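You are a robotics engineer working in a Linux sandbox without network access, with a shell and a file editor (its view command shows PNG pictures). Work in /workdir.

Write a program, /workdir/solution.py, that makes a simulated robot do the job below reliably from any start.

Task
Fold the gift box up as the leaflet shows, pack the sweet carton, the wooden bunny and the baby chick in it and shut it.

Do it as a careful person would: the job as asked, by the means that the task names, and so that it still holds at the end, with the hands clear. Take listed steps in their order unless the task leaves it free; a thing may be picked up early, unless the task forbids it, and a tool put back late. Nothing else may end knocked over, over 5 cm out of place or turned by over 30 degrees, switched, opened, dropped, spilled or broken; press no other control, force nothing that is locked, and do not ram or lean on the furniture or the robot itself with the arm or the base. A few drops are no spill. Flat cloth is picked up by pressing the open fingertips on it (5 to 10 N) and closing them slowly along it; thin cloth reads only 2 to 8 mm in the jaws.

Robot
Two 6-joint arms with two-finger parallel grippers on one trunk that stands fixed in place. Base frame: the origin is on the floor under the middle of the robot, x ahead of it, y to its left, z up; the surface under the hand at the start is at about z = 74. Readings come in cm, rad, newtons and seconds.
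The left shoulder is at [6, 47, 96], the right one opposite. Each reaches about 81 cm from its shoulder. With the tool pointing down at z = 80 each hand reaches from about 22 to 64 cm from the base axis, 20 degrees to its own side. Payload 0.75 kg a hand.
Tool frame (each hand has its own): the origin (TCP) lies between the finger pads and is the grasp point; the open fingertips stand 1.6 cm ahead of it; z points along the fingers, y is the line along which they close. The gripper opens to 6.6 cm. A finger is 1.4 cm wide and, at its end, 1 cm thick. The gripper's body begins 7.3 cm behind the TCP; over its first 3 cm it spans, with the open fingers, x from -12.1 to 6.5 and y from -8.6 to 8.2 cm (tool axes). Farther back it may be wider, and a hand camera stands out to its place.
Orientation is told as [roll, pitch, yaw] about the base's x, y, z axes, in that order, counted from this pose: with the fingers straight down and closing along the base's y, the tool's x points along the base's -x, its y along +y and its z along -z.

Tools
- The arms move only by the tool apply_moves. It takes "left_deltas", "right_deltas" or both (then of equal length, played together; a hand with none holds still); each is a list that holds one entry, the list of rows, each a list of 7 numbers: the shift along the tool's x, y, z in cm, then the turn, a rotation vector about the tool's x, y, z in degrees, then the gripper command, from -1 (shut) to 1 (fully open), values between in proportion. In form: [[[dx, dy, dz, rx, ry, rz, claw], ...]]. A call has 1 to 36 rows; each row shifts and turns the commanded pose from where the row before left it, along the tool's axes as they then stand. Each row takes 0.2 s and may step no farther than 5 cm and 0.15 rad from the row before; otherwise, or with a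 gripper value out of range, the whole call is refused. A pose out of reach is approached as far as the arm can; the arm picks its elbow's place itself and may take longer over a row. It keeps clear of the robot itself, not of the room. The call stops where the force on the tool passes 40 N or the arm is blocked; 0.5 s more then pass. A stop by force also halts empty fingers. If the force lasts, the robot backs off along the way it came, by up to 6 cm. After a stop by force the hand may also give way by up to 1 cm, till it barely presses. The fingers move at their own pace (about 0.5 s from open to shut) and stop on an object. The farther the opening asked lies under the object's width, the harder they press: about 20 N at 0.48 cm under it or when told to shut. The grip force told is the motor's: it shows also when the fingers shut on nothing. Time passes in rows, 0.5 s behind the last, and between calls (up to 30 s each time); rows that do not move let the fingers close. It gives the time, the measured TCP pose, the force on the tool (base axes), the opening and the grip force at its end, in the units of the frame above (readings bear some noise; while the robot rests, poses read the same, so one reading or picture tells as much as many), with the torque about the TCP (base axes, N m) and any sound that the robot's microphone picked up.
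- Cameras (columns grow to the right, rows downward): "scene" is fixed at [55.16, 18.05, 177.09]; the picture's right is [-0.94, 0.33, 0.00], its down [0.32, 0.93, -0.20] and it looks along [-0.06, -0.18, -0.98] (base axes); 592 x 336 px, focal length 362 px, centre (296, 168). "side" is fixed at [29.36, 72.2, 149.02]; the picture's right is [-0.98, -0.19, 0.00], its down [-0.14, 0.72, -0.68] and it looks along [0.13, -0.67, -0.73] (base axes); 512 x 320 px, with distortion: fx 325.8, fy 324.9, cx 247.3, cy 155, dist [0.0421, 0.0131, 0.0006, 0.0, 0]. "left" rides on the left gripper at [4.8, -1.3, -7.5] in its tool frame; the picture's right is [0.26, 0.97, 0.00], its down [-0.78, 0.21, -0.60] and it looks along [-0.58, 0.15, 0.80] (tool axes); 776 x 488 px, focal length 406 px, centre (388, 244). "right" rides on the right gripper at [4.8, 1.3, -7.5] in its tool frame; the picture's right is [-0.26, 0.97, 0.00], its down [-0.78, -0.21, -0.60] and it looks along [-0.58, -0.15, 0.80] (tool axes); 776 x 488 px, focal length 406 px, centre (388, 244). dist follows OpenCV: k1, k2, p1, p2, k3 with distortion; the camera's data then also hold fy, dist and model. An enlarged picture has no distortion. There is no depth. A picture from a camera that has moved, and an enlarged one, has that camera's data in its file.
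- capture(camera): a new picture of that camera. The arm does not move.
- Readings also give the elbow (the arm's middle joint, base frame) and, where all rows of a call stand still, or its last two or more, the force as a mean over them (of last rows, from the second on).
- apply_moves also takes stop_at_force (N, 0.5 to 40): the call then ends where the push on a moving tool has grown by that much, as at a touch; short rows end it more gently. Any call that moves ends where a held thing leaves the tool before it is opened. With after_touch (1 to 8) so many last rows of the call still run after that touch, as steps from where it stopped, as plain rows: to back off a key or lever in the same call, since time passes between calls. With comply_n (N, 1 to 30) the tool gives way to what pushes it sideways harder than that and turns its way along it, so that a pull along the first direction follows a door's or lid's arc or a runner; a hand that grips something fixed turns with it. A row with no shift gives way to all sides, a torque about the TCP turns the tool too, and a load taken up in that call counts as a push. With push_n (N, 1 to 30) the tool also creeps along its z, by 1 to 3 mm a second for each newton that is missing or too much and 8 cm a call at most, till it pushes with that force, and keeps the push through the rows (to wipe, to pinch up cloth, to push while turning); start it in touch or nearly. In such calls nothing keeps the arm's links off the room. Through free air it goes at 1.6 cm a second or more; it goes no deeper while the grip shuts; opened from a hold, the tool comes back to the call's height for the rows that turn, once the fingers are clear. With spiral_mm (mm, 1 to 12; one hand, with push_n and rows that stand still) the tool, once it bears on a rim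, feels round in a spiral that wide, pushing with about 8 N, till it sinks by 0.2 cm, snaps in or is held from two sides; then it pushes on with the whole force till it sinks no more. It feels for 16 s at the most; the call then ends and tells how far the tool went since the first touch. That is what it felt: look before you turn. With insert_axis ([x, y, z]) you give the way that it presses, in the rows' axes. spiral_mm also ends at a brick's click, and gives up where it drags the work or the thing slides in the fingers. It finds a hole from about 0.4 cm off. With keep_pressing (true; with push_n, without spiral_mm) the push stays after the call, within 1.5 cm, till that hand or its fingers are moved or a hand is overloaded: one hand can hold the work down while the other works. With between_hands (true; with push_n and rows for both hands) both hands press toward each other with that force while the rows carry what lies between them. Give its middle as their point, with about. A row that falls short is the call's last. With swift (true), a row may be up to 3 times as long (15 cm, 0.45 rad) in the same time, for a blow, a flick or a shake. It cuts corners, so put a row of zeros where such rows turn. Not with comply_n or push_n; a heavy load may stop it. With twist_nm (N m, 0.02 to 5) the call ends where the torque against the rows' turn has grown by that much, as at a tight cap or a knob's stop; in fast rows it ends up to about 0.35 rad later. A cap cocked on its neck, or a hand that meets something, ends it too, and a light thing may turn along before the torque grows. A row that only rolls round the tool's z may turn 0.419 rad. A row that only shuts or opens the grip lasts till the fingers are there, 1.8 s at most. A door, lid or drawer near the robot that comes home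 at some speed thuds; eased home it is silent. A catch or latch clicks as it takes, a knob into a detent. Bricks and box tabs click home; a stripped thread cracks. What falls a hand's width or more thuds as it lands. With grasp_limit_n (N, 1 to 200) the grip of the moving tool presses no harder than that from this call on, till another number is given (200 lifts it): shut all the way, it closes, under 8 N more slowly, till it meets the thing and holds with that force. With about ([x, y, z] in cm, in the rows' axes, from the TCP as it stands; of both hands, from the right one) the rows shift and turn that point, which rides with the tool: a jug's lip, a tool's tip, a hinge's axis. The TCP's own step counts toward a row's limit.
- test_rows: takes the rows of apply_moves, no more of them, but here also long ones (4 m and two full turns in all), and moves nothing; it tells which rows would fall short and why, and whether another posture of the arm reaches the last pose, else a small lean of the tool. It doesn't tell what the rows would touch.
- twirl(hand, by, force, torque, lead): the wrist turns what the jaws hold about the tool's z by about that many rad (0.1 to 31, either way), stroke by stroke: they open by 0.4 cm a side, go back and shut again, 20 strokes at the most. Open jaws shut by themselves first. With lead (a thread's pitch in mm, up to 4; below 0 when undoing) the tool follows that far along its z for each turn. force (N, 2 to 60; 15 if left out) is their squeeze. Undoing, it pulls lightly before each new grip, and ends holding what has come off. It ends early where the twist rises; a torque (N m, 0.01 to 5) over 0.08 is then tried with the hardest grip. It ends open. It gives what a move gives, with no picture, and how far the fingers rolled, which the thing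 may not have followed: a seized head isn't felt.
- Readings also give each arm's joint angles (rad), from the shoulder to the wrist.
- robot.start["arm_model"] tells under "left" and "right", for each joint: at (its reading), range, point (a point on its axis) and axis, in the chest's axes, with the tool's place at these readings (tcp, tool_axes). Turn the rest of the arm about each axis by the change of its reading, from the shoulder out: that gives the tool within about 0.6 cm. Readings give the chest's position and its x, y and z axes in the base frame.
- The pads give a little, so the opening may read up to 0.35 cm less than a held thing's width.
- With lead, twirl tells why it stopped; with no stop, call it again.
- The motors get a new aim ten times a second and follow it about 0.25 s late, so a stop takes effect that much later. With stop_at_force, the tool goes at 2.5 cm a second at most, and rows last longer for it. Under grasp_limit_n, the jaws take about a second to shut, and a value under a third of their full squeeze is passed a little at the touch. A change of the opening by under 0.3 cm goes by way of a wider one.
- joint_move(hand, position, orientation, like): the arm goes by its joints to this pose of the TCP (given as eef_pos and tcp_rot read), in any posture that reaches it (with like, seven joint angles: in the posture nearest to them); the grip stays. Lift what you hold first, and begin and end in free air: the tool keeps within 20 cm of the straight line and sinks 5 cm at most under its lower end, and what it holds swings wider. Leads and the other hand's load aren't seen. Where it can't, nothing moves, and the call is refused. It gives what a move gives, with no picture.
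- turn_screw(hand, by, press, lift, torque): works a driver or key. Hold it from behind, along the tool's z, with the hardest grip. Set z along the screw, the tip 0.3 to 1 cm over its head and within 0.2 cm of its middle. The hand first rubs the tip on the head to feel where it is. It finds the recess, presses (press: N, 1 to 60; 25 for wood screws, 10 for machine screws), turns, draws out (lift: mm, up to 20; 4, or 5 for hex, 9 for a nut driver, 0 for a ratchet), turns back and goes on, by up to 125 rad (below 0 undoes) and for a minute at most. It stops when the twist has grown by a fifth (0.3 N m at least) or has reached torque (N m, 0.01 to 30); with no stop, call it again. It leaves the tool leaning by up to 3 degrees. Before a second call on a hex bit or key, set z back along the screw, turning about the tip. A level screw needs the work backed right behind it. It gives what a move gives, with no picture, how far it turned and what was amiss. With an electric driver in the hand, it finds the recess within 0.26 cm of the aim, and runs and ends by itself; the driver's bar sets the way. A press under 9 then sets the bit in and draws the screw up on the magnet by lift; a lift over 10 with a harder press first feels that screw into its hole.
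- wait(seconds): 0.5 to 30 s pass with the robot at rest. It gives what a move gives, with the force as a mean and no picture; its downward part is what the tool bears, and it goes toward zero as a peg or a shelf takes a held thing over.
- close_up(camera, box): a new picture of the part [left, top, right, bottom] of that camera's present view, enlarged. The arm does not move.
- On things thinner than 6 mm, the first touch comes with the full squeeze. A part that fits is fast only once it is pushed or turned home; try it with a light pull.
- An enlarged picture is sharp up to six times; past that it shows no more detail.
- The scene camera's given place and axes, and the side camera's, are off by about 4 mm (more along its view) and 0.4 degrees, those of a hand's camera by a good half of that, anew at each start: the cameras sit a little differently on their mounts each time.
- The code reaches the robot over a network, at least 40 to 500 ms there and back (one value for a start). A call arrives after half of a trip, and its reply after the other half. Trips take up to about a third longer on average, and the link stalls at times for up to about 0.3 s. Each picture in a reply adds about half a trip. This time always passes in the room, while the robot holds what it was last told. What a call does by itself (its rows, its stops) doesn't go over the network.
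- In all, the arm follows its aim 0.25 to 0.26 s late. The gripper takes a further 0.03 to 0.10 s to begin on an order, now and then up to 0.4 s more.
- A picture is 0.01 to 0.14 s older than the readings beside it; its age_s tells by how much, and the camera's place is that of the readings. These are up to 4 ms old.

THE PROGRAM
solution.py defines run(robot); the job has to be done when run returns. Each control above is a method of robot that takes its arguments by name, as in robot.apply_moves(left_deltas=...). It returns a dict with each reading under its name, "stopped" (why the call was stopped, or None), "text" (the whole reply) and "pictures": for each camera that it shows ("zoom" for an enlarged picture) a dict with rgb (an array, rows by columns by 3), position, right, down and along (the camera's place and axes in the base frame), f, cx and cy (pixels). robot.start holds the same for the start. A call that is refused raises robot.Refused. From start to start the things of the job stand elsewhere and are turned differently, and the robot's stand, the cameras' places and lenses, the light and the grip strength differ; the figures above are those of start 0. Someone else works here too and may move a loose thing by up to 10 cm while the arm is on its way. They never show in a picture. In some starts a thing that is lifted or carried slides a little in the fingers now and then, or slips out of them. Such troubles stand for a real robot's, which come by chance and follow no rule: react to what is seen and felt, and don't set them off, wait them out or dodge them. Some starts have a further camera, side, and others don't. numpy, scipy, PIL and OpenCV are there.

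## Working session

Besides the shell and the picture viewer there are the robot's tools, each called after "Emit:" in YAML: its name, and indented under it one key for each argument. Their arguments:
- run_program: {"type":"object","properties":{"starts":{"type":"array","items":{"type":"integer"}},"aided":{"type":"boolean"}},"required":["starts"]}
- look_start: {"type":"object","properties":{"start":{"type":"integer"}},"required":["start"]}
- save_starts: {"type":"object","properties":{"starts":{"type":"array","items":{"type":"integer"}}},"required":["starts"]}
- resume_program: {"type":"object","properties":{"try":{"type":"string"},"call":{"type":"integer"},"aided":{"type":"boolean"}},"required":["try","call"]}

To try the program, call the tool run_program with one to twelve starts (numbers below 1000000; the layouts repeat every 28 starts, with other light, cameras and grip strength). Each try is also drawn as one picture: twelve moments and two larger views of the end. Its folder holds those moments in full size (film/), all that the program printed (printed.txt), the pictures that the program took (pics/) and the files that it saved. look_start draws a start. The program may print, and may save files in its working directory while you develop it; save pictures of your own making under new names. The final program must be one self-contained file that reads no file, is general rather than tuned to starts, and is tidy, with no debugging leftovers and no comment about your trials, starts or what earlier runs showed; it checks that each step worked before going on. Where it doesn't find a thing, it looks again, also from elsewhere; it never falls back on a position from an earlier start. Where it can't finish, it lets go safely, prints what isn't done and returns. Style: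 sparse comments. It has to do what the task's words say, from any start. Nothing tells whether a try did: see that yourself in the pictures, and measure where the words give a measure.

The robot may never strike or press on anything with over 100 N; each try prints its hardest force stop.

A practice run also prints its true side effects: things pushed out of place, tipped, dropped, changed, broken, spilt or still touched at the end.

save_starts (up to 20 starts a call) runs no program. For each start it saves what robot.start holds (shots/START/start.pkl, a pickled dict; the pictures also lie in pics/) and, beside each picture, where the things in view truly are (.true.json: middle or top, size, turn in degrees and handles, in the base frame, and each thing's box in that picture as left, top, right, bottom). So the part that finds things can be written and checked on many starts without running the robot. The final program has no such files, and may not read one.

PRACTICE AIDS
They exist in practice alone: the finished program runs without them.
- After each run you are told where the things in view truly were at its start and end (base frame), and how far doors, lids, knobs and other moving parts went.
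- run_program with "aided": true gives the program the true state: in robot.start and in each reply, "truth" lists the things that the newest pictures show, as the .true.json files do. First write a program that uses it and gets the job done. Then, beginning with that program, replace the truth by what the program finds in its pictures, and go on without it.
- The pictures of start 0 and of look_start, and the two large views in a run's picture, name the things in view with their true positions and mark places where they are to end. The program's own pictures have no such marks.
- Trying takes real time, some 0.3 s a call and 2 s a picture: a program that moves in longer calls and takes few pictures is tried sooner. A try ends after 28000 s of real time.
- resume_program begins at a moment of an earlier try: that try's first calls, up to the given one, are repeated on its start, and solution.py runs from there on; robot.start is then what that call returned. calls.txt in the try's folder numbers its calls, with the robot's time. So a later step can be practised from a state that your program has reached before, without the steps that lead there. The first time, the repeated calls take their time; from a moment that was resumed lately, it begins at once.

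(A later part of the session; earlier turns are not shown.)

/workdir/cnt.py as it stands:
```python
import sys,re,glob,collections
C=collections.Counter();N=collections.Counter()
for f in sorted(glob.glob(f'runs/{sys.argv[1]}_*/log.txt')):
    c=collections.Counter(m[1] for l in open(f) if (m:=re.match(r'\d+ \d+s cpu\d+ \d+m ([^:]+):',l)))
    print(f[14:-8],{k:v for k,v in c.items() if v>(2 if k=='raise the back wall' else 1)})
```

```bash
cd /workdir; for s in 2017 2019 2023 2025 2029 2033 2035 2037 2038 2039 2041 2042; do echo "== $s"; awk '/lift the left side/{f=1} f' runs/084_start$s/log.txt | sed -E 's/ cpu[0-9]+//; s/\[STOP [0-9]+ stopped in row [0-9]+ \((left|right) hand\): ([a-z ]{12})[^]]*\]/[\2]/g; s/\[SHORT[^]]*\] \]/[SHORT]/g' | cut -c1-170 | head -24; done
```

```text
== 2017
445 1168s 34m lift the left side: l+2.0 ->  l2.1 -> LT0 LI15
467 1211s 36m raise the left side: l1.3 [the force on] FAILED stopped in row 5 (left hand): the force on the tool passed its limit at 42 N (the readings are from after th
479 1234s 36m raise the left side: l+1.1 -> LFE89 l1.1 [the force on] FAILED stopped in row 6 (left hand): the force on the tool passed its limit at 41 N (the readings ar
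502 1277s 37m raise the left side: l+1.3 ->  l1.3 -> LFE92 LO42 LT16 LI31
522 1318s 39m crease the left side: l0.7 -> Ba88 LO51 LT39 LI28
542 1365s 40m crease the left side: l0.5 -> LT43
559 1408s 42m roll the left side in: l-0.4 l+0.8 -> box(36.5 3.3 9) l1.0 [the held thi] FAILED the side wall does not go between the fingers -> LO46 LT8 LI23 box(36.8 2.8
587 1473s 43m crease the left side: l+1.0 ->  l1.0 -> LO52 LT1 LI44
617 1534s 45m roll the left side in: l0.7 -> LFE90 LO51 LT39 LI-21
633 1580s 47m crease the left side: l0.9 -> LO52 LT-14 LI40
653 1627s 49m roll the left side in: l0.7 -> LT6 LI7 box(37.2 2.7 10)
670 1674s 50m crease the left side: l0.9 -> LT-22 LI41
687 1716s 52m roll the left side in: l0.6 -> LT7 LI3
705 1763s 53m crease the left side: l1.0 -> LT-23 LI42
722 1806s 55m roll the left side in: l0.5 -> LT-30
END real time is up
fold the box up, pack the carton, pack the bunny, pack the chick, shut the lid
745 1873s
== 2019
418 999s 28m lift the left side: l+2.0 ->  l2.3 -> LT0 LI15 box(38.0 2.0 8)
442 1037s 29m raise the left side: l1.2 [the force on] FAILED stopped in row 5 (left hand): the force on the tool passed its limit at 44 N (the readings are from after th
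454 1058s 30m raise the left side: l+1.0 -> box(38.0 2.3 9) l0.9 [the force on] FAILED stopped in row 5 (left hand): the force on the tool passed its limit at 40 N (the r
476 1092s 31m raise the left side: l+1.4 ->  l1.4 [the force on] FAILED stopped in row 5 (left hand): the force on the tool passed its limit at 43 N (the readings are fro
498 1126s 32m lift the left side: l+2.0 ->  l2.2 -> LI17
523 1167s 34m raise the left side: l1.1 [the force on] FAILED stopped in row 5 (left hand): the force on the tool passed its limit at 43 N (the readings are from after th
535 1188s 34m raise the left side: l+1.0 -> box(37.8 2.5 11) l1.0 [the force on] FAILED stopped in row 6 (left hand): the force on the tool passed its limit at 42 N (the 
557 1223s 35m raise the left side: l+1.0 ->  l0.9 [the force on] FAILED stopped in row 6 (left hand): the force on the tool passed its limit at 40 N (the readings are fro
579 1258s 37m raise the left side: l+1.1 -> box(37.5 2.8 12) l1.0 [the force on] FAILED stopped in row 6 (left hand): the force on the tool passed its limit at 40 N (the 
601 1295s 38m raise the left side: l+1.3 ->  l1.3 [the force on] FAILED stopped in row 5 (left hand): the force on the tool passed its limit at 43 N (the readings are fro
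623 1331s 39m raise the left side: l+0.9 -> box(37.3 3.2 14) l1.1 [the force on] FAILED stopped in row 5 (left hand): the force on the tool passed its limit at 42 N (the 
645 1367s 40m raise the left side: l+1.1 ->  l1.1 [the force on] FAILED stopped in row 6 (left hand): the force on the tool passed its limit at 40 N (the readings are fro
667 1404s 41m raise the left side: l+0.9 ->  l0.9 [the force on] FAILED stopped in row 5 (left hand): the force on the tool passed its limit at 46 N (the readings are fro
689 1439s 42m raise the left side: l+1.3 ->  l1.2 [the force on] FAILED stopped in row 6 (left hand): the force on the tool passed its limit at 41 N (the readings are fro
711 1475s 43m raise the left side:
END could not raise the left side
fold the box up, pack the carton, pack the bunny, pack the chick, shut the lid
717 1492s
== 2023
347 825s 24m lift the left side: l+2.0 -> box(36.6 3.3 9) l2.2 -> LFE84 LT-0 LI15
370 861s 25m raise the left side: l1.3 [the force on] FAILED stopped in row 5 (left hand): the force on the tool passed its limit at 42 N (the readings are from after the
382 882s 26m lift the left side: l+2.0 -> box(37.1 3.3 9) l2.2 -> LI17
408 924s 27m raise the left side: l1.0 -> LO40 LT15 LI35
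418 947s 28m crease the left side: l1.0 -> Fr98 LO50 LT40 LI30 !q0.79@438 Fr 97.8/89.3 
438 988s 29m crease the left side: l0.9 -> Ba89 LT45 LI44 !q0.75@456 Fr 96.6/89.3 
456 1027s 30m roll the left side in: l0.7 [the held thi] -> Fr90 LT53 LI47 box(36.7 3.4 10)
478 1073s 32m roll the left side in: l0.6 -> LO52 LI53 !q0.81@497 y 3.6/3.3 
497 1116s 34m crease the left side: l1.0 -> 
517 1157s 35m roll the left side in: l0.6 -> LFE90 LBE90 LO90 LT88 LI92 {1 pics bu(5.4 -35.9|6.0 -34.5 t0) }
535 1221s 37m pack the carton: r0.4 l-23.6 aim [ 0.1 -0.2  0. ] -> box(36.6 2.4 10) {2 pics bu(5.3 -34.9|5.8 -33.5 t0) ca(0.6 -4.1|0.8 -4.2 t0) }
560 1277s 38m pack the bunny: r0.6 aim [ 0.1 -0.1  0. ] -> box(36.8 2.0 9) {2 pics bu(0.1 -0.3|1.7 -0.4 t0) ca(1.0 -5.5|1.1 -5.5 t0) }
580 1330s 39m pack the chick: r0.4 l-41.0 !q0.69@589  aim [ 0.2 -0.7  0. ] ->  {1 pics bu(0.0 -0.6|1.6 -0.7 t0) ch(0.5 5.0|0.9 4.9 t0) ca(1.0 -5.5|1.1 -5.5 t0) }
602 1381s 40m fold the left wing: l+0.9 ->  l0.9 -> LW91 box(36.8 2.3 9)
622 1425s 42m fold the right wing: r+1.4 ->  r1.5 -> Ba88 Tu-0 RW95 box(36.6 2.2 8)
641 1474s 43m fold the tuck: r+0.8 -> Li6 r2.1 -> Tu56
663 1519s 44m shut the lid: r1.0 -> Li92 Tu93 box(35.2 1.6 9)
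DONE
683 1567s
== 2025
353 854s 25m lift the left side: l+2.0 ->  l2.2 -> LO2 LT1 LI17 RW0
375 890s 26m raise the left side: l1.3 [the force on] FAILED stopped in row 5 (left hand): the force on the tool passed its limit at 42 N (the readings are from after the
387 911s 27m raise the left side: l+0.9 ->  l0.9 -> LO41 LT15 LI33
407 948s 28m crease the left side: l1.0 -> LFE95 LBE84 LO50 LT43 LI25
427 989s 29m crease the left side: l0.9 -> LFE96 LI28 !q0.84@447 LFE 96.3/87.3 
447 1030s 30m roll the left side in: l0.3 -> LT6 LI32
463 1072s 32m crease the left side: l0.9 -> Ba89 LT43 LI24
480 1111s 34m roll the left side in: l0.3 -> LBE85 LT21 LI16 !q0.83@497 LFE 96.9/87.3 
497 1153s 35m crease the left side: l0.8 -> LT43 LI27 !q0.84@517 LFE 96.7/87.3 
517 1195s 37m roll the left side in: l0.2 -> Ba91 LFE90 LBE90 LW-1 LO90 LT88 LI92 RW3 {1 pics }
536 1265s 39m pack the carton: r0.3 l-22.7 aim [ 0.  -0.2  0. ] -> RW1 box(36.3 2.0 10) {2 pics ca(0.7 -4.3|0.6 -4.3 t0) }
561 1315s 40m pack the bunny: r0.3 l-34.6 aim [-0.1 -0.2  0. ] -> box(36.7 1.5 9) {2 pics bu(-0.3 0.2|1.1 0.2 t0) ca(0.8 -5.4|0.8 -5.4 t0) }
584 1368s 41m pack the chick: r-0.0 l-49.2 aim [ 0.2 -0.3  0. ] ->  {1 pics bu(-0.3 -0.4|1.0 -0.2 t0) ch(0.7 5.1|0.7 5.3 t0) ca(0.8 -5.4|0.8 -5.4 t0) }
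605 1424s 42m fold the left wing: l+0.9 -> box(36.6 1.8 8) l0.9 -> LW91
625 1468s 43m fold the right wing: r+1.5 -> Li8 r1.5 -> Tu-1 RW93 box(36.5 1.5 7)
644 1517s 45m fold the tuck: r+0.8 ->  r2.1 -> Tu56 box(36.9 1.6 7)
667 1564s 46m shut the lid: r0.9 -> Fr94 Li89 Tu91 box(35.6 1.1 5)
DONE
686 1612s
== 2029
396 934s 28m lift the left side: l+1.0 ->  l1.0 -> Tu-2 LI15
418 971s 29m lift the left side: l0.9 -> LO4 LT0
435 1002s 30m raise the left side: l1.1 [the force on] FAILED stopped in row 5 (left hand): the force on the tool passed its limit at 51 N (the readings are from after th
447 1025s 31m raise the left side: l+1.0 -> LFE82 box(32.9 5.6 13) l1.0 [the force on] FAILED stopped in row 5 (left hand): the force on the tool passed its limit at 47 N
469 1062s 32m raise the left side: l+0.9 -> box(33.1 5.8 14) l0.9 [the force on] FAILED stopped in row 5 (left hand): the force on the tool passed its limit at 42 N (the 
491 1096s 33m raise the left side: l+0.9 ->  l0.9 [the force on] FAILED stopped in row 5 (left hand): the force on the tool passed its limit at 44 N (the readings are fro
513 1132s 34m raise the left side: l+1.0 -> LI15 l1.0 [the force on] FAILED stopped in row 5 (left hand): the force on the tool passed its limit at 48 N (the readings are
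535 1167s 35m raise the left side: l+1.0 -> box(33.5 6.5 16) l1.0 [the force on] FAILED stopped in row 5 (left hand): the force on the tool passed its limit at 49 N (the 
557 1202s 37m raise the left side: l+1.0 -> box(34.0 6.7 16) l1.0 [the force on] FAILED stopped in row 5 (left hand): the force on the tool passed its limit at 46 N (the 
579 1238s 38m raise the left side: l+1.0 -> box(34.0 6.9 17) l0.9 [the force on] FAILED stopped in row 5 (left hand): the force on the tool passed its limit at 55 N (the 
601 1274s 38m raise the left side: l+1.0 ->  l1.0 [the force on] FAILED stopped in row 5 (left hand): the force on the tool passed its limit at 48 N (the readings are fro
623 1309s 39m raise the left side: l+1.1 -> box(34.4 7.3 18) l1.1 [the force on] FAILED stopped in row 5 (left hand): the force on the tool passed its limit at 44 N (the 
644 1343s 40m raise the left side: l+1.0 ->  l1.0 [the force on] FAILED stopped in row 5 (left hand): the force on the tool passed its limit at 45 N (the readings are fro
666 1379s 41m raise the left side: l+0.9 -> box(34.5 7.6 19) l0.9 [the force on] FAILED stopped in row 5 (left hand): the force on the tool passed its limit at 54 N (the 
688 1413s 43m raise the left side:
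END could not raise the left side
fold the box up, pack the carton, pack the bunny, pack the chick, shut the lid
694 1431s
== 2033
323 727s 22m lift the left side: l+2.0 -> Tu-0 LFE90 l2.3 -> LO4 LT1 LI10 box(38.1 2.0 8)
346 761s 24m lift the left side: l1.9 -> LI13
359 786s 24m lift the left side: l1.9 -> Fr91 LFE88 LI15
372 808s 25m raise the left side: l1.2 [the force on] FAILED stopped in row 5 (left hand): the force on the tool passed its limit at 42 N (the readings are from after the
384 827s 26m raise the left side: l+1.0 -> box(38.3 2.4 8) l1.0 [the force on] FAILED stopped in row 6 (left hand): the force on the tool passed its limit at 40 N (the re
406 858s 26m lift the left side: l+2.0 -> box(38.7 2.5 8) l2.3 -> LI15
432 896s 28m lift the left side: l1.9 -> LI13
448 920s 28m lift the left side: l1.9 -> LI16
461 944s 29m raise the left side: l1.4 -> LO34 LT14 LI41
471 965s 30m crease the left side: l0.9 -> LFE89 LBE89 LO50 LT32 LI37
491 1005s 31m crease the left side: l1.1 -> Ba88 LI41
509 1041s 33m roll the left side in: l0.4 -> LT76 LI27 box(38.5 2.8 8)
528 1083s 34m roll the left side in: l0.7 -> LO90 LT88 LI92 {1 pics bu(-4.2 -33.4|-4.4 -34.8 t0) }
545 1139s 36m pack the carton: r0.3 l-33.0 aim [ 0.2 -0.2 -0. ] -> Fr89 Li7 LW1 box(38.4 2.1 10) {7 pics bu(-5.1 -32.4|-5.4 -33.8 t0) ca(0.9 -4.1|0.7 -4.1 t0) }
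568 1206s 38m pack the bunny: r0.5 l-24.4 aim [0.2 0.  0. ] ->  {8 pics bu(-0.2 -0.2|1.3 -0.0 t0) ca(1.1 -5.7|1.0 -5.7 t0) }
596 1269s 39m pack the chick: r0.3 l-20.8 aim [-0.  -0.3  0. ] -> box(38.4 2.6 9) {16 pics ch(0.4 4.9|0.6 4.9 t0) bu(0.0 0.0|1.4 -0.4 t0) ca(1.2 -5.7|1.0 -5.6 t0) }
623 1342s 40m fold the left wing: l+1.1 -> box(38.5 2.8 8) l1.3 -> LW92
658 1385s 41m fold the right wing: r+1.5 -> box(38.9 2.6 8) r1.5 -> Li9 RW92
677 1432s 43m fold the tuck: r+0.9 -> LW90 r2.1 -> Tu53 box(39.4 2.7 8)
702 1476s 44m shut the lid: r0.6 -> Li56 Tu49 box(39.1 2.6 9)
720 1514s 45m bend the tuck in: r0.8 -> Li48 Tu69 box(39.8 2.7 11)
730 1540s 46m shut the lid: r0.9 -> Fr91 Li91 Tu89 box(38.9 2.3 14)
DONE
748 1578s
== 2035
377 929s 27m lift the left side: l+1.6 ->  l1.6 -> LFE87 LT1 LI18
400 972s 28m raise the left side: l1.2 [the force on] FAILED stopped in row 6 (left hand): the force on the tool passed its limit at 40 N (the readings are from after the
412 996s 29m raise the left side: l+1.0 ->  l1.0 [the force on] FAILED stopped in row 5 (left hand): the force on the tool passed its limit at 44 N (the readings are from
434 1037s 30m raise the left side: l+1.0 -> LBE86 l1.0 -> LO42 LT16 LI33
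454 1077s 32m crease the left side: l0.7 -> Ba88 LO51 LT49 LI15
472 1120s 33m crease the left side: l0.7 -> Ba90 LBE88 LO65 LT39 LI36
489 1164s 35m roll the left side in: l-0.3 l+0.7 -> LO60 l0.8 [the held thi] -> LFE89 LO52 LT66 LI34 !q0.81@522 y 5.1/4.8 
522 1239s 37m roll the left side in: l0.8 -> LBE90 LO90 LT88 LI92 box(33.3 5.1 8) {1 pics }
543 1308s 39m pack the carton: r0.3 l-33.2 aim [0.  0.1 0. ] -> box(33.2 4.3 8) {2 pics ca(0.7 -4.2|0.6 -4.2 t0) }
569 1365s 40m pack the bunny: r0.4 l-18.9 aim [0.2 0.2 0. ] -> box(33.2 3.5 8) {2 pics ca(0.7 -5.2|0.8 -5.2 t0) bu(-0.2 0.1|1.3 0.2 t0) }
593 1423s 41m pack the chick: r0.2 l-3.3 aim [0.2 0.2 0. ] ->  {1 pics ca(0.7 -5.2|0.8 -5.2 t0) ch(0.5 4.7|0.8 4.9 t0) bu(-0.0 -1.5|1.5 -1.1 t0) }
616 1483s 43m fold the left wing: l+0.9 -> box(33.2 3.9 8) l0.8 -> LW93
636 1530s 44m fold the right wing: r+1.5 -> Tu2 r1.5 -> RW92
655 1582s 46m fold the tuck: r+1.3 ->  r2.1 -> Tu55
679 1633s 47m shut the lid: r1.2 -> Li88 Tu95 box(32.3 3.4 6) !q0.82@696 Tu 94.6/86.5 
DONE
698 1684s
== 2037
468 1199s 33m lift the left side: l+1.3 -> LFE86 l2.1 -> Fr91 LI18
494 1243s 35m raise the left side: l0.4 [the force on] FAILED stopped in row 4 (left hand): the force on the tool passed its limit at 54 N (the readings are from after th
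506 1268s 36m raise the left side: l+0.4 -> box(32.6 8.5 4) l0.6 [the force on] FAILED stopped in row 5 (left hand): the force on the tool passed its limit at 54 N (the r
529 1313s 37m raise the left side: l+0.4 -> box(32.9 8.7 4) l0.6 [the force on] FAILED stopped in row 5 (left hand): the force on the tool passed its limit at 49 N (the r
551 1359s 38m raise the left side: l+0.4 ->  l0.5 [the force on] FAILED stopped in row 4 (left hand): the force on the tool passed its limit at 51 N (the readings are fro
572 1400s 39m raise the left side: l+0.6 -> box(33.4 9.0 5) l0.8 -> LO41 LT16 LI35
592 1444s 41m crease the left side: l0.9 -> LFE86 LBE86 LO51 LT32 LI34
611 1489s 42m crease the left side: l1.2 -> Ba87
630 1532s 44m roll the left side in: l-2.0 l+0.5 ->  l0.5 [the held thi] -> Li6 LT6 LI27
660 1607s 46m crease the left side: l1.0 -> LT41 LI26
675 1642s 48m roll the left side in: l0.6 -> LT8 LI22 box(33.6 8.7 6)
694 1689s 49m crease the left side: l0.9 -> LBE84 LT40 LI29
712 1727s 51m roll the left side in: l0.5 [the held thi] FAILED the side wall does not go between the fingers -> LBE87 LT1 LI32 box(33.5 9.1 6)
730 1777s 52m crease the left side: l+1.0 ->  l1.0 -> LBE85 LO54 LT-5 LI41
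760 1839s 54m roll the left side in: l0.8 -> LBE88 LO52 LT30 LI-18
779 1884s 55m crease the left side: l1.0 -> LT-6 LI26
END real time is up
fold the box up, pack the carton, pack the bunny, pack the chick, shut the lid
804 1951s
== 2038
405 917s 27m lift the left side: l+2.0 -> LI-2 l2.3 -> LO4 LT0 LI13
428 953s 28m lift the left side: l1.9 -> LBE87 LI16
442 979s 29m raise the left side: l0.8 [the force on] FAILED stopped in row 5 (left hand): the force on the tool passed its limit at 45 N (the readings are from after the
454 999s 30m raise the left side: l+1.0 ->  l1.0 [the force on] FAILED stopped in row 6 (left hand): the force on the tool passed its limit at 41 N (the readings are from
476 1031s 31m raise the left side: l+1.4 -> box(38.2 2.6 8) l1.4 -> LO42 LT14 LI34
496 1065s 32m crease the left side: l0.7 -> LBE93 LO50 LT36
516 1105s 33m crease the left side: l0.6 -> Ba89 LFE89 LI38 box(38.3 2.9 9)
536 1146s 35m roll the left side in: l-0.1 l+1.0 -> LT34 l1.0 [the held thi] -> Tu0 LBE90 LO55 LT-55 LI87 box(38.5 2.4 9)
565 1201s 37m crease the left side: l1.2 -> LO51 LT35 LI39
585 1241s 38m roll the left side in: l0.7 -> LT71 LI32
606 1285s 40m roll the left side in: l0.7 -> LT57 LI52
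627 1333s 41m crease the left side: l1.3 -> LO50
647 1373s 43m roll the left side in: l0.6 -> LT55 LI57 box(38.9 2.2 9)
667 1417s 44m crease the left side: l1.0 -> LT50 LI59
687 1457s 45m roll the left side in: l0.5 -> LO90 LT88 LI92 !q0.64@704  ->  !q0.64@710  {2 pics bu(-3.3 -32.2|-1.9 -32.9 t0) }
710 1518s 47m pack the carton: r0.3 l-10.3 !q0.62@721  aim [ 0. -0.  0.] -> Fr92 Ba91 box(38.6 1.6 10) {2 pics ca(0.1 -4.2|0.1 -4.3 t0) bu(-3.7 -31.4|-2.3 -32.2 t0) }
737 1570s 49m pack the bunny: r0.4 l-24.1 !q0.60@743  aim [-0.1 -0.  -0. ] -> Fr91 {2 pics ca(0.3 -6.2|0.3 -6.3 t0) bu(-0.3 -0.3|1.3 -0.3 t0) }
758 1618s 49m pack the chick: r0.3 l-38.7 !q0.59@764  aim [ 0.  -0.2  0. ] -> Fr93 box(38.7 1.9 9) !q0.69@780  ->  !q0.67@785  {1 pics ch(0.6 4.9|0.7 4.9 t0) ca(0.3 -6.2|
785 1673s 51m fold the left wing: l+1.1 !q0.68@792  -> Fr90 l1.0 -> LW92
805 1716s 52m fold the right wing: r+1.4 -> Fr93 r1.4 -> Fr90 RW91
824 1763s 53m fold the tuck: r+1.0 -> Fr93 r1.9 -> Tu56 RW89
847 1808s 54m shut the lid: r1.2 -> Fr91 Ba89 Li76 Tu102 box(37.3 1.1 11)
864 1834s 55m shut the lid: r1.9 -> box(36.9 0.7 11)
875 1849s 55m shut the lid: r1.9 -> LW94 box(36.3 0.1 10)
== 2039
516 1089s 32m lift the left side: l+2.0 -> LFE85 l2.0 -> LI15
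539 1123s 33m lift the left side: l1.9 -> LO4 LT0 LI19
553 1149s 34m raise the left side: l1.1 [the force on] FAILED stopped in row 6 (left hand): the force on the tool passed its limit at 40 N (the readings are from after th
565 1170s 35m raise the left side: l+1.0 -> box(35.5 4.5 8) l1.1 [the force on] FAILED stopped in row 6 (left hand): the force on the tool passed its limit at 43 N (the r
587 1204s 36m raise the left side: l+1.0 ->  l1.0 -> LO40 LT15 LI35
607 1237s 37m crease the left side: l0.8 -> Ba89 LO50 LT39 LI29 RW-2 box(35.5 4.8 8)
626 1276s 38m crease the left side: l0.6 -> LT35 LI35
643 1313s 39m roll the left side in: l-0.2 l+0.8 -> LFE87 l1.0 -> LO55 LT-51 LI82 box(35.7 4.8 9)
670 1367s 41m crease the left side: l0.9 -> LO51 LT27 LI42
687 1404s 42m roll the left side in: l0.9 -> LT5 LI30
705 1441s 44m crease the left side: l0.9 -> LT33 LI36
722 1478s 45m roll the left side in: l0.9 -> LT7 LI31
738 1515s 47m crease the left side: l1.3 -> LT29 LI37
757 1553s 48m roll the left side in: l1.0 -> LO54 LT-30 LI65
773 1590s 49m crease the left side: l1.3 -> LO52 LT30 LI38
790 1627s 51m roll the left side in: l0.9 -> LT6 LI33
806 1665s 52m crease the left side: l0.9 -> LT31 LI37
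823 1701s 53m roll the left side in: l0.9 -> LO54 LT-28 LI64
839 1738s 55m crease the left side: l1.2 -> LO51 LT31 LI37
END real time is up
fold the box up, pack the carton, pack the bunny, pack the chick, shut the lid
863 1795s
== 2041
358 847s 25m lift the left side: l+1.9 -> LFE89 l2.1 -> LT4 LI11
380 884s 26m raise the left side: l1.3 [the force on] FAILED stopped in row 5 (left hand): the force on the tool passed its limit at 41 N (the readings are from after the
392 904s 27m lift the left side: l+2.0 -> LT6 l2.1 -> LT3 LI18
418 945s 28m raise the left side: l1.1 [the force on] FAILED stopped in row 5 (left hand): the force on the tool passed its limit at 48 N (the readings are from after the
430 968s 28m raise the left side: l+1.4 ->  l1.4 [the force on] FAILED stopped in row 5 (left hand): the force on the tool passed its limit at 44 N (the readings are from
452 1002s 29m raise the left side: l+0.9 -> box(36.3 3.2 11) l1.0 [the force on] FAILED stopped in row 5 (left hand): the force on the tool passed its limit at 47 N (the 
474 1037s 30m raise the left side: l+0.9 ->  l1.3 [the force on] FAILED stopped in row 5 (left hand): the force on the tool passed its limit at 47 N (the readings are fro
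496 1069s 31m raise the left side: l+1.2 ->  l1.2 [the force on] FAILED stopped in row 5 (left hand): the force on the tool passed its limit at 44 N (the readings are fro
519 1104s 32m raise the left side: l+1.0 -> box(36.2 3.5 13) l1.0 -> LFE89 LBE88 LO46 LT13 LI28
539 1140s 34m crease the left side: l0.9 -> LFE92 LO51 LT34 LI36
559 1181s 35m crease the left side: l1.0 -> Ba89 LT36 LI38
579 1221s 37m roll the left side in: l0.9 FAILED the side wall does not go between the fingers -> LFE88 LBE83 LO43 LT31 box(36.9 3.1 12)
597 1262s 38m crease the left side: l+1.0 ->  l1.0 -> LBE85 LO51 box(37.0 3.4 13)
626 1313s 40m roll the left side in: l0.8 -> LBE87 LT4 LI41
645 1354s 41m crease the left side: l0.9 -> LT14
663 1392s 42m roll the left side in: l0.8 [the held thi] -> LI28 box(36.9 2.9 13)
683 1435s 44m crease the left side: l1.0 -> LBE90 LT10 LI40 box(36.6 3.1 14)
703 1476s 45m roll the left side in: l0.6 -> LT29 LI12 box(37.0 2.9 13)
722 1518s 47m crease the left side: l1.0 -> LT17 LI39
739 1556s 48m roll the left side in: l0.5 -> LFE90 LT7
755 1596s 50m crease the left side: l1.0 -> LT14 !q0.83@775 y 3.1/2.8 tilt3
775 1637s 51m roll the left side in: l0.6 FAILED the side wall does not go between the fingers -> LBE86 LI21 box(37.0 2.6 13)
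795 1687s 52m crease the left side: l+0.9 ->  l0.9 -> LT16 LI39
825 1739s 54m roll the left side in: l0.9 -> LFE92 LT31 LI7
== 2042
366 842s 25m lift the left side: l+1.6 -> LT-3 l1.5 -> LFE86 LO4 LT-1 LI15
391 879s 26m lift the left side: l1.5 -> box(33.4 6.3 9)
408 908s 27m lift the left side: l1.5 -> LT1
424 932s 28m raise the left side: l1.1 [the force on] FAILED stopped in row 5 (left hand): the force on the tool passed its limit at 44 N (the readings are from after the
436 952s 29m lift the left side: l+1.5 ->  l1.5 -> LI18 box(33.7 6.7 10)
463 992s 30m raise the left side: l1.0 -> LO37 LT20 LI34
473 1013s 31m crease the left side: l0.9 -> Ba90 LFE91 LO50 LT31 LI37
493 1054s 32m crease the left side: l1.1 -> Li5 LT34 LI35
511 1092s 34m roll the left side in: l0.6 -> LFE94 LT2
527 1130s 35m crease the left side: l0.9 -> LT35
546 1169s 37m roll the left side in: l0.6 -> LT9 LI28
562 1207s 38m crease the left side: l0.9 -> LBE87 LW-1 LT31 LI37
581 1247s 39m roll the left side in: l0.6 -> LT7 LI32
600 1289s 41m crease the left side: l0.9 -> Tu0 LO51 LT26 LI38
619 1329s 42m roll the left side in: l0.6 -> LT-15 LI55
638 1370s 44m crease the left side: l1.2 -> LT27 LI37
657 1409s 45m roll the left side in: l0.6 -> LT8 LI31
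673 1447s 46m crease the left side: l1.2 -> LT26 LI37
693 1488s 48m roll the left side in: l0.6 -> LT-16 LI55
709 1528s 49m crease the left side: l0.9 -> LT28 LI36
729 1569s 51m roll the left side in: l0.6 -> LT7 LI33
745 1607s 52m crease the left side: l1.1 -> LT27 LI36
765 1647s 53m roll the left side in: l0.5 -> LFE96 LT7 LI33
782 1686s 55m crease the left side: l0.9 -> LFE95 LT28 LI36
```

```bash
cd /workdir && f(){ awk -v a="$2" -v n=$3 '$0~a{f=1} f&&c++<n' $1 | cut -c1-150 | grep -v '^$'; }; echo RIGHT; f runs/084_start2019/verbose.txt "lift the right side" 36; echo LEFT; f runs/084_start2019/verbose.txt "lift the left side" 32; echo OLD-LEFT;  f runs/081_start2019/verbose.txt "lift the left side" 40
```

```text
RIGHT
329 781s cpu58 22m lift the right side:
   chose right 2.1 [0. 0.] [  1.4  33.  -90. ]
   335 l -5.6 1.3 3.71 e -0.3 -0.1 0.0 f -4 2 8 g0.1 Fr91 Ba82 box(41.0 7.0 -5) 
 -> Fr91 Ba82 RI-1 box(41.0 6.9 -5)
   chose right 2.3 [0. 0.] []
   342 r 0.6 -23.4 0.15 e -0.0 -0.2 -0.0 f 2 -1 11 g0.0  
   343 r 0.5 -22.2 0.19 e -0.2 0.2 0.0 f -4 -8 4 g0.0  
   344 r 0.5 -22.2 0.19 e -0.2 0.0 0.0 f -5 -8 4 g0.0  
   345 r 1.0 -18.8 5.02 e 0.3 -0.2 0.2 f 0 -4 1 g0.0 RT12 RI50 box(41.3 7.2 -4) 
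   347 r 0.6 -24.4 2.62 e -0.1 0.1 0.0 f 2 2 -2 g0.0 RT0 RI26 
 -> RT2 RI23 box(41.2 7.1 -4)
352 824s cpu60 23m square the back wall:
   chose right 0.8 [ 34.7 180. ] []
   356 r 2.3 -8.8 3.74 e 0.1 0.0 0.1 f -2 -3 1 g0.1 RBE90 
   357 r 1.8 -8.9 3.22 e 0.1 -0.0 0.1 f 4 6 1 g0.1 Ba90 
   358 r -1.2 -8.8 7.29 e -0.1 0.0 0.0 f 3 5 -2 g3.0 Ba86 RBE87 
 -> Ba86 LFE89
364 858s cpu62 25m raise the right side:
   chose right 1.7 [ 0.  0. 28.] []
   368 r 0.2 -6.6 7.60 e 0.2 0.2 0.4 f -0 -3 3 g0.0 RFE89 RBE89 RO86 RT11 RI72 
   369 r 0.2 -15.7 6.61 e 0.2 -0.1 0.0 f 4 3 -2 g0.0 RFE87 RBE87 RO42 RT1 RI40 
 -> RO41 RT9 RI33
374 883s cpu63 25m crease the right side:
   chose right 0.9 [  0.  15.  22. 180.] []
   379 r 0.2 -9.7 7.21 e 0.2 -0.2 -0.0 f -2 -5 0 g0.0 RFE90 RBE89 RO89 
   380 r 0.2 -9.1 6.77 e 0.2 -0.1 -0.2 f 2 -4 15 g0.0 RT18 RI73 
   381 r 0.2 -8.9 6.67 e 0.2 0.1 -0.3 f 3 -3 18 g0.0 RT40 RI54 
   382 r 0.2 -8.7 6.35 e 0.2 0.3 -0.6 f 0 -4 19 g0.0 RT93 RI41 
   384 r 0.2 -14.0 10.87 e 0.2 -0.0 -0.1 f 2 6 -2 g0.0 RFE88 RBE87 RO51 RT54 
 -> RO51 RT51 RI43
390 921s cpu64 26m roll the right side in:
LEFT
418 999s cpu69 28m lift the left side:
   chose left 2.0 [0. 0.] [  1.4  33.  -90. ]
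   423 r -5.0 -1.3 3.62 e 0.3 0.1 -0.1 f -0 0 9 g0.1  
 -> 
   chose left 2.3 [0. 0.] []
   432 r -5.5 -1.7 5.04 e -0.0 -0.2 -0.1 f 3 3 -3 g0.1 box(37.9 2.1 8 z75.5 t2) 
   433 l 0.7 21.6 0.68 e -0.1 0.0 -0.0 f -2 2 1 g0.0  
   434 r -5.4 -1.7 3.62 e 0.1 -0.2 -0.1 f -5 -6 11 g0.1 LO5 LT2 LI2 box(38.0 2.0 8) 
   435 l 0.6 18.7 3.94 e -0.1 0.2 -0.1 f -1 2 -2 g0.0 LO7 LT22 LI24 
   437 l 0.7 24.4 2.73 e 0.0 -0.1 0.1 f 3 -2 -2 g0.0 LT9 LI10 
 -> LT0 LI15 box(38.0 2.0 8)
442 1037s cpu71 29m raise the left side:
   chose left 1.2 [-0.1 -3.  21.2] []
   444 l travel LO0
 [STOP 445 stopped in row 5 (left hand): the force on the tool passed its limit a]   445 l -0.0 22.5 0.78 e 0.0 0.0 0.0 f 1 -0 1 g0.0  
 FAILED stopped in row 5 (left hand): the force on the tool passed its limit at 44 N (the readings are from after the stop); the commanded pose is now
 -> LO3
454 1058s cpu73 30m raise the left side:
   chose left 1.0 [ 0.1 -2.1 26.7] [  1.4  33.  -90. ]
   460 r -5.3 -1.3 3.75 e -0.0 0.1 0.1 f 2 3 7 g0.2 box(38.0 2.3 9) 
 -> box(38.0 2.3 9)
   chose left 0.9 [ 0.1 -2.1 26.7] []
 [STOP 467 stopped in row 5 (left hand): the force on the tool passed its limit a]   467 l 0.4 22.7 0.79 e 0.0 0.0 0.0 f 0 -1 1 g0.0  
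 FAILED stopped in row 5 (left hand): the force on the tool passed its limit at 40 N (the readings are from after the stop); the commanded pose is now
 -> 
476 1092s cpu76 31m raise the left side:
   chose left 1.4 [  0.7 -10.2  28. ] [  0.9  30.5 -90. ]
OLD-LEFT
354 856s cpu56 31m lift the left side:
   chose left 2.0 [0. 0.] [  1.4  33.  -90. ]
   359 r -5.1 -1.3 3.74 e 0.2 0.1 0.0 f -1 -2 8 g0.2  
 -> LT-2
   chose left 2.3 [0. 0.] []
   367 l 0.8 23.1 0.20 e 0.2 -0.1 0.0 f -2 3 12 g0.0  
   368 l 0.6 22.2 0.19 e -0.1 -0.1 -0.0 f -3 6 4 g0.0  
   369 l 0.6 22.2 0.19 e -0.1 0.0 -0.0 f -4 6 5 g0.0  
   370 l 0.9 18.9 5.02 e 0.2 0.3 0.1 f -2 5 2 g0.0 LT11 LI51 
   372 l 0.7 24.3 2.60 e 0.0 -0.2 0.0 f 2 -1 -2 g0.0 LT0 LI27 
 -> LT3 LI22
377 897s cpu58 32m raise the left side:
   chose left 1.2 [-0.1 -3.  21.2] []
   381 l 0.1 6.6 7.38 e 0.2 -0.1 0.3 f -1 3 2 g0.0 LBE89 LO86 LT11 LI76 
   382 l -0.2 15.5 6.53 e -0.1 -0.1 -0.1 f 1 -2 -2 g0.0 LBE86 LO39 LT1 LI43 
 -> LO38 LT12 LI34
387 921s cpu59 33m crease the left side:
   chose left 0.9 [ -0.4   9.9  24.5 180. ] []
   391 l -0.3 9.6 7.29 e 0.0 0.1 0.0 f -3 4 2 g0.0 LBE90 LO90 
   392 l -0.3 9.0 6.90 e 0.1 -0.0 -0.1 f 2 4 13 g0.0 LFE90 LT14 LI74 
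   393 l -0.3 8.8 6.73 e 0.1 -0.2 -0.2 f 5 -1 16 g0.0 LT45 LI55 
   394 l -0.3 8.6 6.39 e 0.0 -0.4 -0.6 f 1 4 15 g0.0 LT98 LI38 
   396 l -0.5 14.0 10.93 e -0.2 0.0 -0.0 f 0 -3 -2 g0.0 LFE88 LO51 LT57 
   398 l travel LBE86
 -> LBE93 LO51 LT51 LI46
402 958s cpu60 35m roll the left side in:
   chose left 0.5 [ 0.8 26.3 31.9 26. ] []
   409 l 0.9 8.1 5.59 e 0.2 0.4 0.0 f -2 4 1 g3.1 LBE89 LO86 LT59 LI52 box(38.2 2.4 9) 
   410 l 0.7 8.0 5.03 e -0.0 0.1 0.1 f -2 4 1 g2.6 LO88 LT74 
   411 l 0.8 8.1 4.17 e 0.0 0.1 0.0 f -1 2 1 g2.2 LT82 LI64 
   412 l 0.8 8.5 3.71 e 0.0 0.0 0.1 f -1 4 1 g1.4 LT96 LI68 
   413 l 0.6 8.9 3.87 e -0.2 0.1 -0.0 f 2 -6 -7 g0.6 LO90 LT73 LI108 
   414 l 0.7 8.9 2.94 e -0.0 0.1 0.2 f -1 -1 11 g0.6 LT91 LI89 heard: click, click
   415 l -1.2 8.9 7.61 e 0.0 0.1 -0.0 f 3 -4 -3 g2.5  
   417 l travel Ba90
 -> Ba91 LFE90 LBE90 LO90 LT88 LI92
```

```bash
cd /workdir && f(){ awk -v a="$2" -v n=$3 '$0~a{f=1} f&&c++<n' $1 | cut -c1-130 | grep -v '^$' | grep -v chose; }; f runs/081_start2029/verbose.txt "lift the left side" 52; echo; f runs/084_start2042/verbose.txt "crease the left side" 42; echo; grep -h -A9 "shut the lid" runs/084_start2038/verbose.txt | grep -v chose| cut -c1-130 | head -32; cat f1.txt | grep -v "done sim" | grep -B1 "^  " | cut -c1-150 | head -50
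```

```text
353 826s cpu56 30m lift the left side:
   358 r -5.2 -1.4 3.72 e 0.1 -0.0 0.0 f -1 0 7 g0.1 box(32.7 5.1 11) 
 -> box(32.8 5.2 12)
   366 l 0.8 23.0 0.09 e 0.2 -0.1 -0.1 f -0 0 4 g0.0  
   367 l 0.7 22.3 0.11 e 0.0 -0.1 0.0 f -4 6 3 g0.0  
   368 l 0.7 22.3 0.12 e 0.0 -0.0 0.0 f -3 6 2 g0.0  
   369 l 0.5 18.6 4.67 e -0.2 -0.1 -0.1 f -0 -0 -1 g0.0  
   371 l 0.7 24.5 2.62 e 0.0 -0.0 0.0 f 0 -1 2 g0.0  
 -> 
376 864s cpu58 32m lift the left side:
   379 l 0.6 23.3 0.04 e -0.1 0.1 -0.1 f 0 0 15 g0.0  
   380 l 0.6 23.3 0.07 e -0.1 0.9 0.0 f -8 16 17 g0.0  
   381 l 0.6 23.3 0.07 e -0.1 0.9 0.0 f -9 16 16 g0.0  
   382 l 0.6 23.3 0.11 e -0.1 0.9 0.1 f -8 15 15 g0.0  
   383 l 0.8 22.2 0.15 e 0.1 -0.1 0.1 f -2 6 8 g0.0  
   384 l 0.8 22.2 0.11 e 0.1 -0.1 0.1 f -0 6 6 g0.0  
   385 l 0.8 22.2 0.09 e 0.1 -0.1 0.0 f -1 7 10 g0.0  
   386 l 0.8 22.2 0.09 e 0.1 -0.0 0.0 f -2 8 10 g0.0  
   387 l 0.5 18.5 4.67 e -0.2 -0.1 -0.1 f 0 1 -2 g0.0  
   389 l 0.7 24.5 2.55 e 0.0 0.0 -0.0 f -0 -1 1 g0.0  
 -> 
394 894s cpu59 33m lift the left side:
   397 l 0.5 23.3 0.08 e -0.2 0.1 -0.1 f 1 1 15 g0.0  
   398 l 0.6 23.3 0.11 e -0.1 0.9 0.0 f -9 14 17 g0.0  
   399 l 0.6 23.3 0.11 e -0.1 0.9 0.0 f -8 13 14 g0.0  
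   400 l 0.6 23.2 0.11 e -0.1 0.9 0.0 f -7 12 14 g0.0  
   401 l 0.8 22.2 0.25 e 0.2 -0.1 0.2 f -2 7 2 g0.0  
   402 l 0.9 22.2 0.24 e 0.2 -0.2 0.2 f -1 5 6 g0.0  
   403 l 0.8 22.3 0.15 e 0.1 -0.1 0.1 f -1 5 5 g0.0  
   404 l 0.8 22.3 0.12 e 0.1 0.0 0.0 f -2 6 6 g0.0  
   405 l 0.7 18.6 4.76 e -0.0 -0.0 -0.0 f 0 0 -2 g0.0  
   407 l 0.8 24.4 2.63 e 0.1 -0.1 0.0 f 0 -1 1 g0.0  
 -> 
412 924s cpu60 34m lift the left side:
   416 l 0.7 23.1 0.10 e 0.1 -0.1 -0.1 f 1 1 8 g0.0  
   417 l 0.8 23.1 0.11 e 0.1 0.7 0.0 f -5 13 13 g0.0  
   418 l 0.8 22.2 0.19 e 0.1 -0.1 0.1 f -3 6 2 g0.0  
   419 l 0.8 22.2 0.18 e 0.2 -0.1 0.1 f -1 5 7 g0.0  
   420 l 0.9 22.2 0.16 e 0.2 -0.1 0.1 f -1 6 6 g0.0  
   421 l 0.8 22.3 0.10 e 0.1 0.0 0.0 f -1 7 6 g0.0  
   422 l 0.4 18.4 4.78 e -0.3 -0.2 -0.0 f 1 0 -1 g0.0  
   424 l 0.7 24.5 2.55 e -0.0 -0.0 -0.1 f 0 -2 0 g0.0  
 -> 

473 1013s cpu81 31m crease the left side:
   480 l 0.7 9.4 7.26 e 0.2 0.1 0.1 f -2 3 2 g0.0 LBE88 LO81 LT55 
   481 l 0.4 9.4 6.35 e -0.1 0.4 -0.6 f 2 4 7 g0.0 LO76 LT86 LI16 
   482 l 0.4 9.4 6.30 e -0.1 0.4 -0.6 f 4 4 18 g0.0 LT88 LI14 
   483 l 0.4 9.1 6.30 e -0.1 0.1 -0.6 f -0 2 21 g0.0 LBE94 LO79 LT91 LI10 
   484 l 0.4 8.5 6.29 e -0.1 -0.5 -0.6 f 2 3 17 g0.0 LBE108 LO84 LT93 LI6 
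   485 l 0.4 7.8 6.23 e -0.1 -1.2 -0.7 f -0 6 17 g0.0 LFE92 LBE124 LO91 LI4 
   487 l 0.4 14.1 10.87 e -0.1 0.1 -0.0 f 2 -3 -2 g0.0 LFE88 LO50 LT54 LI10 
   489 l travel Ba89 LBE86
 -> Ba90 LFE91 LO50 LT31 LI37
493 1054s cpu82 32m crease the left side:
   498 l 0.4 9.0 7.11 e 0.2 0.0 0.1 f -1 3 2 g0.0 LBE89 LO81 LT63 
   499 l -0.0 9.4 6.30 e -0.3 0.4 -0.6 f 1 5 5 g0.0 LO72 LT90 LI15 
   500 l -0.1 9.4 6.22 e -0.3 0.4 -0.7 f 2 3 21 g0.0 LT94 LI11 
   501 l -0.1 9.4 6.22 e -0.3 0.4 -0.7 f -2 7 22 g0.0  
   502 l -0.1 9.4 6.22 e -0.3 0.4 -0.7 f -1 8 24 g0.0 LFE91 LBE91 
   503 l -0.0 9.2 6.24 e -0.3 0.2 -0.7 f -3 10 21 g0.0 LFE103 LBE102 LO74 
   505 l 0.2 14.1 10.83 e -0.1 0.1 -0.1 f 1 -3 -2 g0.0 LFE88 LBE111 LO50 LT55 
   507 l travel LBE86
 -> Li5 LT34 LI35
511 1092s cpu83 34m roll the left side in:
   514 l travel LO46
   515 l -1.7 7.8 5.60 e 0.3 0.1 0.0 f -1 4 1 g3.0 LFE89 LBE89 LO88 LT8 LI2 
   516 l -1.8 7.9 5.00 e 0.2 0.0 0.0 f -1 2 1 g2.6 LT12 LI4 
   517 l -1.7 8.1 4.22 e 0.3 -0.0 0.1 f -1 3 3 g2.3 LT16 
   518 l -1.7 8.3 3.83 e 0.3 -0.1 0.2 f -1 3 4 g1.5 LO89 LT10 
   519 l -1.8 8.8 4.02 e 0.2 -0.0 0.1 f 1 -4 -4 g0.3 LT2 LI-1 
   520 l -1.7 8.7 3.82 e 0.3 -0.1 1.1 f -5 6 29 g0.4  
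   521 l -3.1 8.8 7.93 e 0.1 -0.0 0.0 f 1 -0 -2 g2.5 LO76 LT24 LI6 
   523 l travel LFE88 LBE86
 -> LFE94 LT2
527 1130s cpu86 35m crease the left side:
   530 l travel LO50 LT28
   533 l 0.8 9.7 7.29 e 0.2 0.1 0.0 f -1 3 1 g0.0 LFE89 LBE89 LO85 LT32 
   534 l 0.6 9.1 6.48 e -0.0 0.1 -0.5 f 3 2 7 g0.0 LT83 LI10 

847 1808s cpu130 54m shut the lid:
   849 r travel Tu53
   850 r 4.2 0.1 18.35 e -0.1 0.1 -0.1 f 6 7 0 g4.5  
   851 r 1.2 -0.0 16.34 e 0.1 -0.0 0.1 f 5 6 1 g4.5 Li23 Tu65 chick(0.8 4.9 1.8 163 t0) 
   852 r -0.3 0.0 13.91 e -0.1 0.0 0.4 f 3 3 2 g4.5 Li34 Tu89 
   853 r -1.2 0.2 11.27 e -0.3 0.2 0.4 f 2 4 1 g4.5 Li43 Tu106 box(39.0 1.8 8) chick(0.8 4.9 1.8 163 t0) 
   854 r -1.6 0.2 10.01 e -0.3 0.2 0.6 f 1 3 2 g4.5 Li52 Tu108 
   855 r -2.0 0.2 8.28 e -0.1 0.2 0.3 f 0 1 5 g4.6 Li67 
   856 r -3.7 -0.2 7.58 e 0.3 -0.2 0.3 f 3 2 -0 g6.4 Li70 Tu101 box(37.8 1.4 12) carton(0.4 -6.4 1.2 -180 t0) bunny(1.5 -1.2 1.0 -
--
864 1834s cpu131 55m shut the lid:
   867 r -4.0 -0.0 7.50 e -0.2 -0.0 0.3 f 0 -1 4 g6.4  
   868 r -3.5 0.3 7.23 e 0.4 0.3 1.4 f -1 -3 14 g6.4  
   869 r -3.6 0.3 7.15 e 0.4 0.3 1.3 f -2 -2 18 g6.5  
   870 r -4.0 -0.1 10.74 e -0.0 -0.1 -0.1 f 0 -0 -2 g6.4 box(37.0 0.5 11) carton(0.5 -6.4 1.2 -179 t0) bunny(1.5 -1.1 1.0 -75 t0) 
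 -> box(36.9 0.7 11)

875 1849s cpu132 55m shut the lid:
   878 r -3.7 -0.0 7.42 e 0.0 -0.0 0.2 f 0 -1 3 g6.4  
   879 r -3.3 0.3 7.15 e 0.6 0.3 1.3 f -3 -5 15 g6.4  
   880 r -3.3 0.3 7.12 e 0.6 0.3 1.3 f -2 -2 19 g6.4  
   881 r -4.0 -0.1 10.78 e -0.1 -0.1 -0.0 f -0 -0 -2 g6.4 box(36.3 0.0 10) carton(0.5 -6.4 1.2 -179 t0) bunny(1.5 -1.2 1.0 -76 t0)
 -> LW94 box(36.3 0.1 10)

END real time is up
   888 l 9.2 2.8 5.98 e 0.1 -0.1 0.2 f 5 -2 -3 g0.0  
--
shut the lid
893 1886s cpu133
tray (array([ 42.6, -22.9,  45. ]), array([12.2,  6.4])) [  1.5  -2.  -12. ] (np.float64(0.0), np.float64(2.980976819477562), np.float64(-1.0), np.flo
   raise the back wall l-2.2 r-0.0[H 0.4things|-0.0things|||||] r-0.0[ 0.1things|0.1things|||||] 
9 [ 35.7  10.9 -17. ]
   raise the back wall l-0.5[H -0.1lwing L1|-0.5lwing L1|||||] r-0.0[H |-0.0rwing L1|||||] r-0.0[ |-0.0rwing L1|||||] 
--
tray (array([ 44.7, -24.1,  20.6]), array([ 6.4, 12.6])) [ 2. -3.  0.] (np.float64(0.0), np.float64(3.0), np.float64(-1.0), np.float64(0.0))
   raise the back wall l-1.5[H 0.3lwing H:-0.6env|-0.6lwing L1 H:-0.6env| H:-0.6env| H:-0.6env| H:-0.6env| H:-0.7rwing| H:-1.2rwing] r-0.1[H -0.1thing
15 [30.1 15.3 16. ]
   lift the front wall l-0.2[H L1 |0.4env|-0.2env||] r-0.4[H |0.4env|-0.4env||] l-0.1[ |0.4env|-0.1env||] 
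   pack the carton r-0.1[  L1||0.6tuck||0.6rtop] l-0.1[ 0.3lid L1||||] 
```

```bash
cd /workdir; python3 cnt.py 084 | cut -c1-260; f(){ awk -v a="$2" -v n=$3 '$0~a{f=1} f&&c++<n' $1 | cut -c1-150 | grep -v '^$' ; }; f runs/084_start2038/verbose.txt "pack the carton" 32 | grep -v "chose left" | sed 's/chick([^)]*)//'; for s in 2017 2037 2039 2019; do echo == $s; awk '/lift the left side/{exit} {print}' runs/084_start$s/log.txt | grep -E "FAIL|STOP|SHORT|!q" | sed -E 's/ cpu[0-9]+//' | cut -c1-230; done
```

```text
2017 {'lift the back wall': 2, 'raise the right side': 9, 'raise the left side': 3, 'crease the left side': 6, 'roll the left side in': 5}
2019 {'lift the back wall': 4, 'square the back wall': 2, 'lift the left side': 2, 'raise the left side': 13}
2023 {'lift the left side': 2, 'raise the left side': 2, 'crease the left side': 3, 'roll the left side in': 3}
2025 {'lift the back wall': 2, 'raise the left side': 2, 'crease the left side': 4, 'roll the left side in': 3}
2029 {'lift the back wall': 2, 'crease the right side': 2, 'roll the right side in': 2, 'lift the left side': 2, 'raise the left side': 13}
2033 {'lift the left side': 6, 'raise the left side': 3, 'crease the left side': 2, 'roll the left side in': 2, 'shut the lid': 2}
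2035 {'lift the back wall': 3, 'raise the left side': 3, 'crease the left side': 2, 'roll the left side in': 2}
2037 {'lift the back wall': 2, 'move the box for the front wall': 2, 'lift the front wall': 3, 'move the box for the right side': 2, 'move the box for the rest': 2, 'raise the left side': 5, 'crease the left side': 6, 'roll the left side in': 4}
2038 {'lift the back wall': 2, 'crease the right side': 2, 'roll the right side in': 2, 'lift the left side': 2, 'raise the left side': 3, 'crease the left side': 5, 'roll the left side in': 5, 'shut the lid': 3}
2039 {'lift the back wall': 7, 'crease the right side': 2, 'roll the right side in': 2, 'lift the left side': 2, 'raise the left side': 3, 'crease the left side': 8, 'roll the left side in': 6}
2041 {'lift the back wall': 2, 'lift the left side': 2, 'raise the left side': 7, 'crease the left side': 9, 'roll the left side in': 7}
2042 {'lift the front wall': 2, 'lift the left side': 4, 'raise the left side': 2, 'crease the left side': 10, 'roll the left side in': 8}
710 1518s cpu106 47m pack the carton:
   chose right 0.3 [-23.8  -0.4   0.   -0.5   0.1] []
 !q0.62@721 
   723 r 0.7 -25.1 0.66 e -0.3 0.0 -0.3 f -4 -2 1 g3.9  
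   724 r 1.0 -25.1 8.89 e -0.1 0.1 -0.1 f 0 0 -2 g3.9 carton(1.6 -25.2 9.7 -24 t1) 
   726 r travel carton(0.3 -2.9 10.2 -180 t13)
   730 r 0.3 -4.5 2.72 e -0.2 -0.1 -0.0 f 1 0 1 g3.9 carton(0.3 -4.4 3.4 -179 t13) 
   731 r 0.3 -4.7 1.12 e -0.2 -0.0 -0.1 f 1 -0 2 g3.9 carton(0.4 -4.7 1.8 -179 t13) 
   732 r 0.4 -3.0 9.57 e -0.1 -0.0 -0.0 f -1 0 -2 g4.9 box(38.4 1.5 10) carton(0.3 -4.3 1.2 -180 t0) 
 -> Fr92 Ba91 box(38.6 1.6 10)
 {2 pics ca(0.1 -4.2|0.1 -4.3 t0) bu(-3.7 -31.4|-2.3 -32.2 t0) }
737 1570s cpu111 49m pack the bunny:
   chose right 0.4 [-19.   -0.    0.   -1.1   2.2] []
 !q0.60@743 
   745 r -4.0 -31.5 0.90 e -0.2 -0.1 -0.1 f 0 -1 3 g3.3  
   746 r -3.9 -31.4 8.99 e -0.1 0.0 -0.0 f -1 1 -2 g3.3 bunny(-2.4 -32.2 9.3 -114 t1) 
   747 r travel bunny(1.4 1.0 9.4 -88 t2)
   751 r -0.3 0.8 2.04 e -0.2 -0.2 -0.3 f 0 0 1 g3.3 bunny(1.3 0.7 2.3 -87 t2) 
   752 r -0.3 -0.1 0.76 e -0.2 -0.0 -0.1 f -0 -1 2 g3.3 carton(0.3 -5.0 1.2 -177 t0) bunny(1.4 -0.2 1.0 -87 t2) 
   753 r -0.1 0.9 9.34 e 0.0 -0.1 0.0 f 1 -0 -2 g4.3 carton(0.4 -6.3 1.2 -178 t0) 
 -> Fr91
 {2 pics ca(0.3 -6.2|0.3 -6.3 t0) bu(-0.3 -0.3|1.3 -0.3 t0) }
758 1618s cpu115 49m pack the chick:
   chose right 0.3 [-22.2   0.4 270.    0.   -0. ] []
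 !q0.59@764 
   766 r -5.9 -39.0 0.92 e 0.0 -0.0 -0.0 f -1 -0 4 g3.2  
   767 r -5.8 -39.0 8.90 e 0.1 -0.1 -0.0 f 0 0 -2 g3.2  
   769 r travel 
   773 r 0.6 5.1 3.18 e 0.1 -0.0 0.0 f -3 -5 0 g3.2  
== 2017
== 2037
260 621s 17m fold the front: l1.2 [STOP 267 stopped in row 18 (right hand): the force on the tool passed its limit] -> Fr81 LFE-0 RFE-0 RT0 RI2 box(42.5 17.0 -8)
== 2039
310 588s 17m fold the front: l1.0 -> Fr92 LFE3 RFE-0 RW0 box(42.5 11.7 -4) !q0.83@321 Fr 92.2/81.7 
321 624s 18m move the box for the right side: l2.7 -> Li6 box(38.0 12.2 -0) !q0.81@333 Fr 92.6/81.1 
445 935s 27m roll the right side in: r0.6 FAILED the side wall does not go between the fingers -> Fr83 LO2 LI-1 RBE86 RO46 RT40 box(38.5 12.4 1)
== 2019
```

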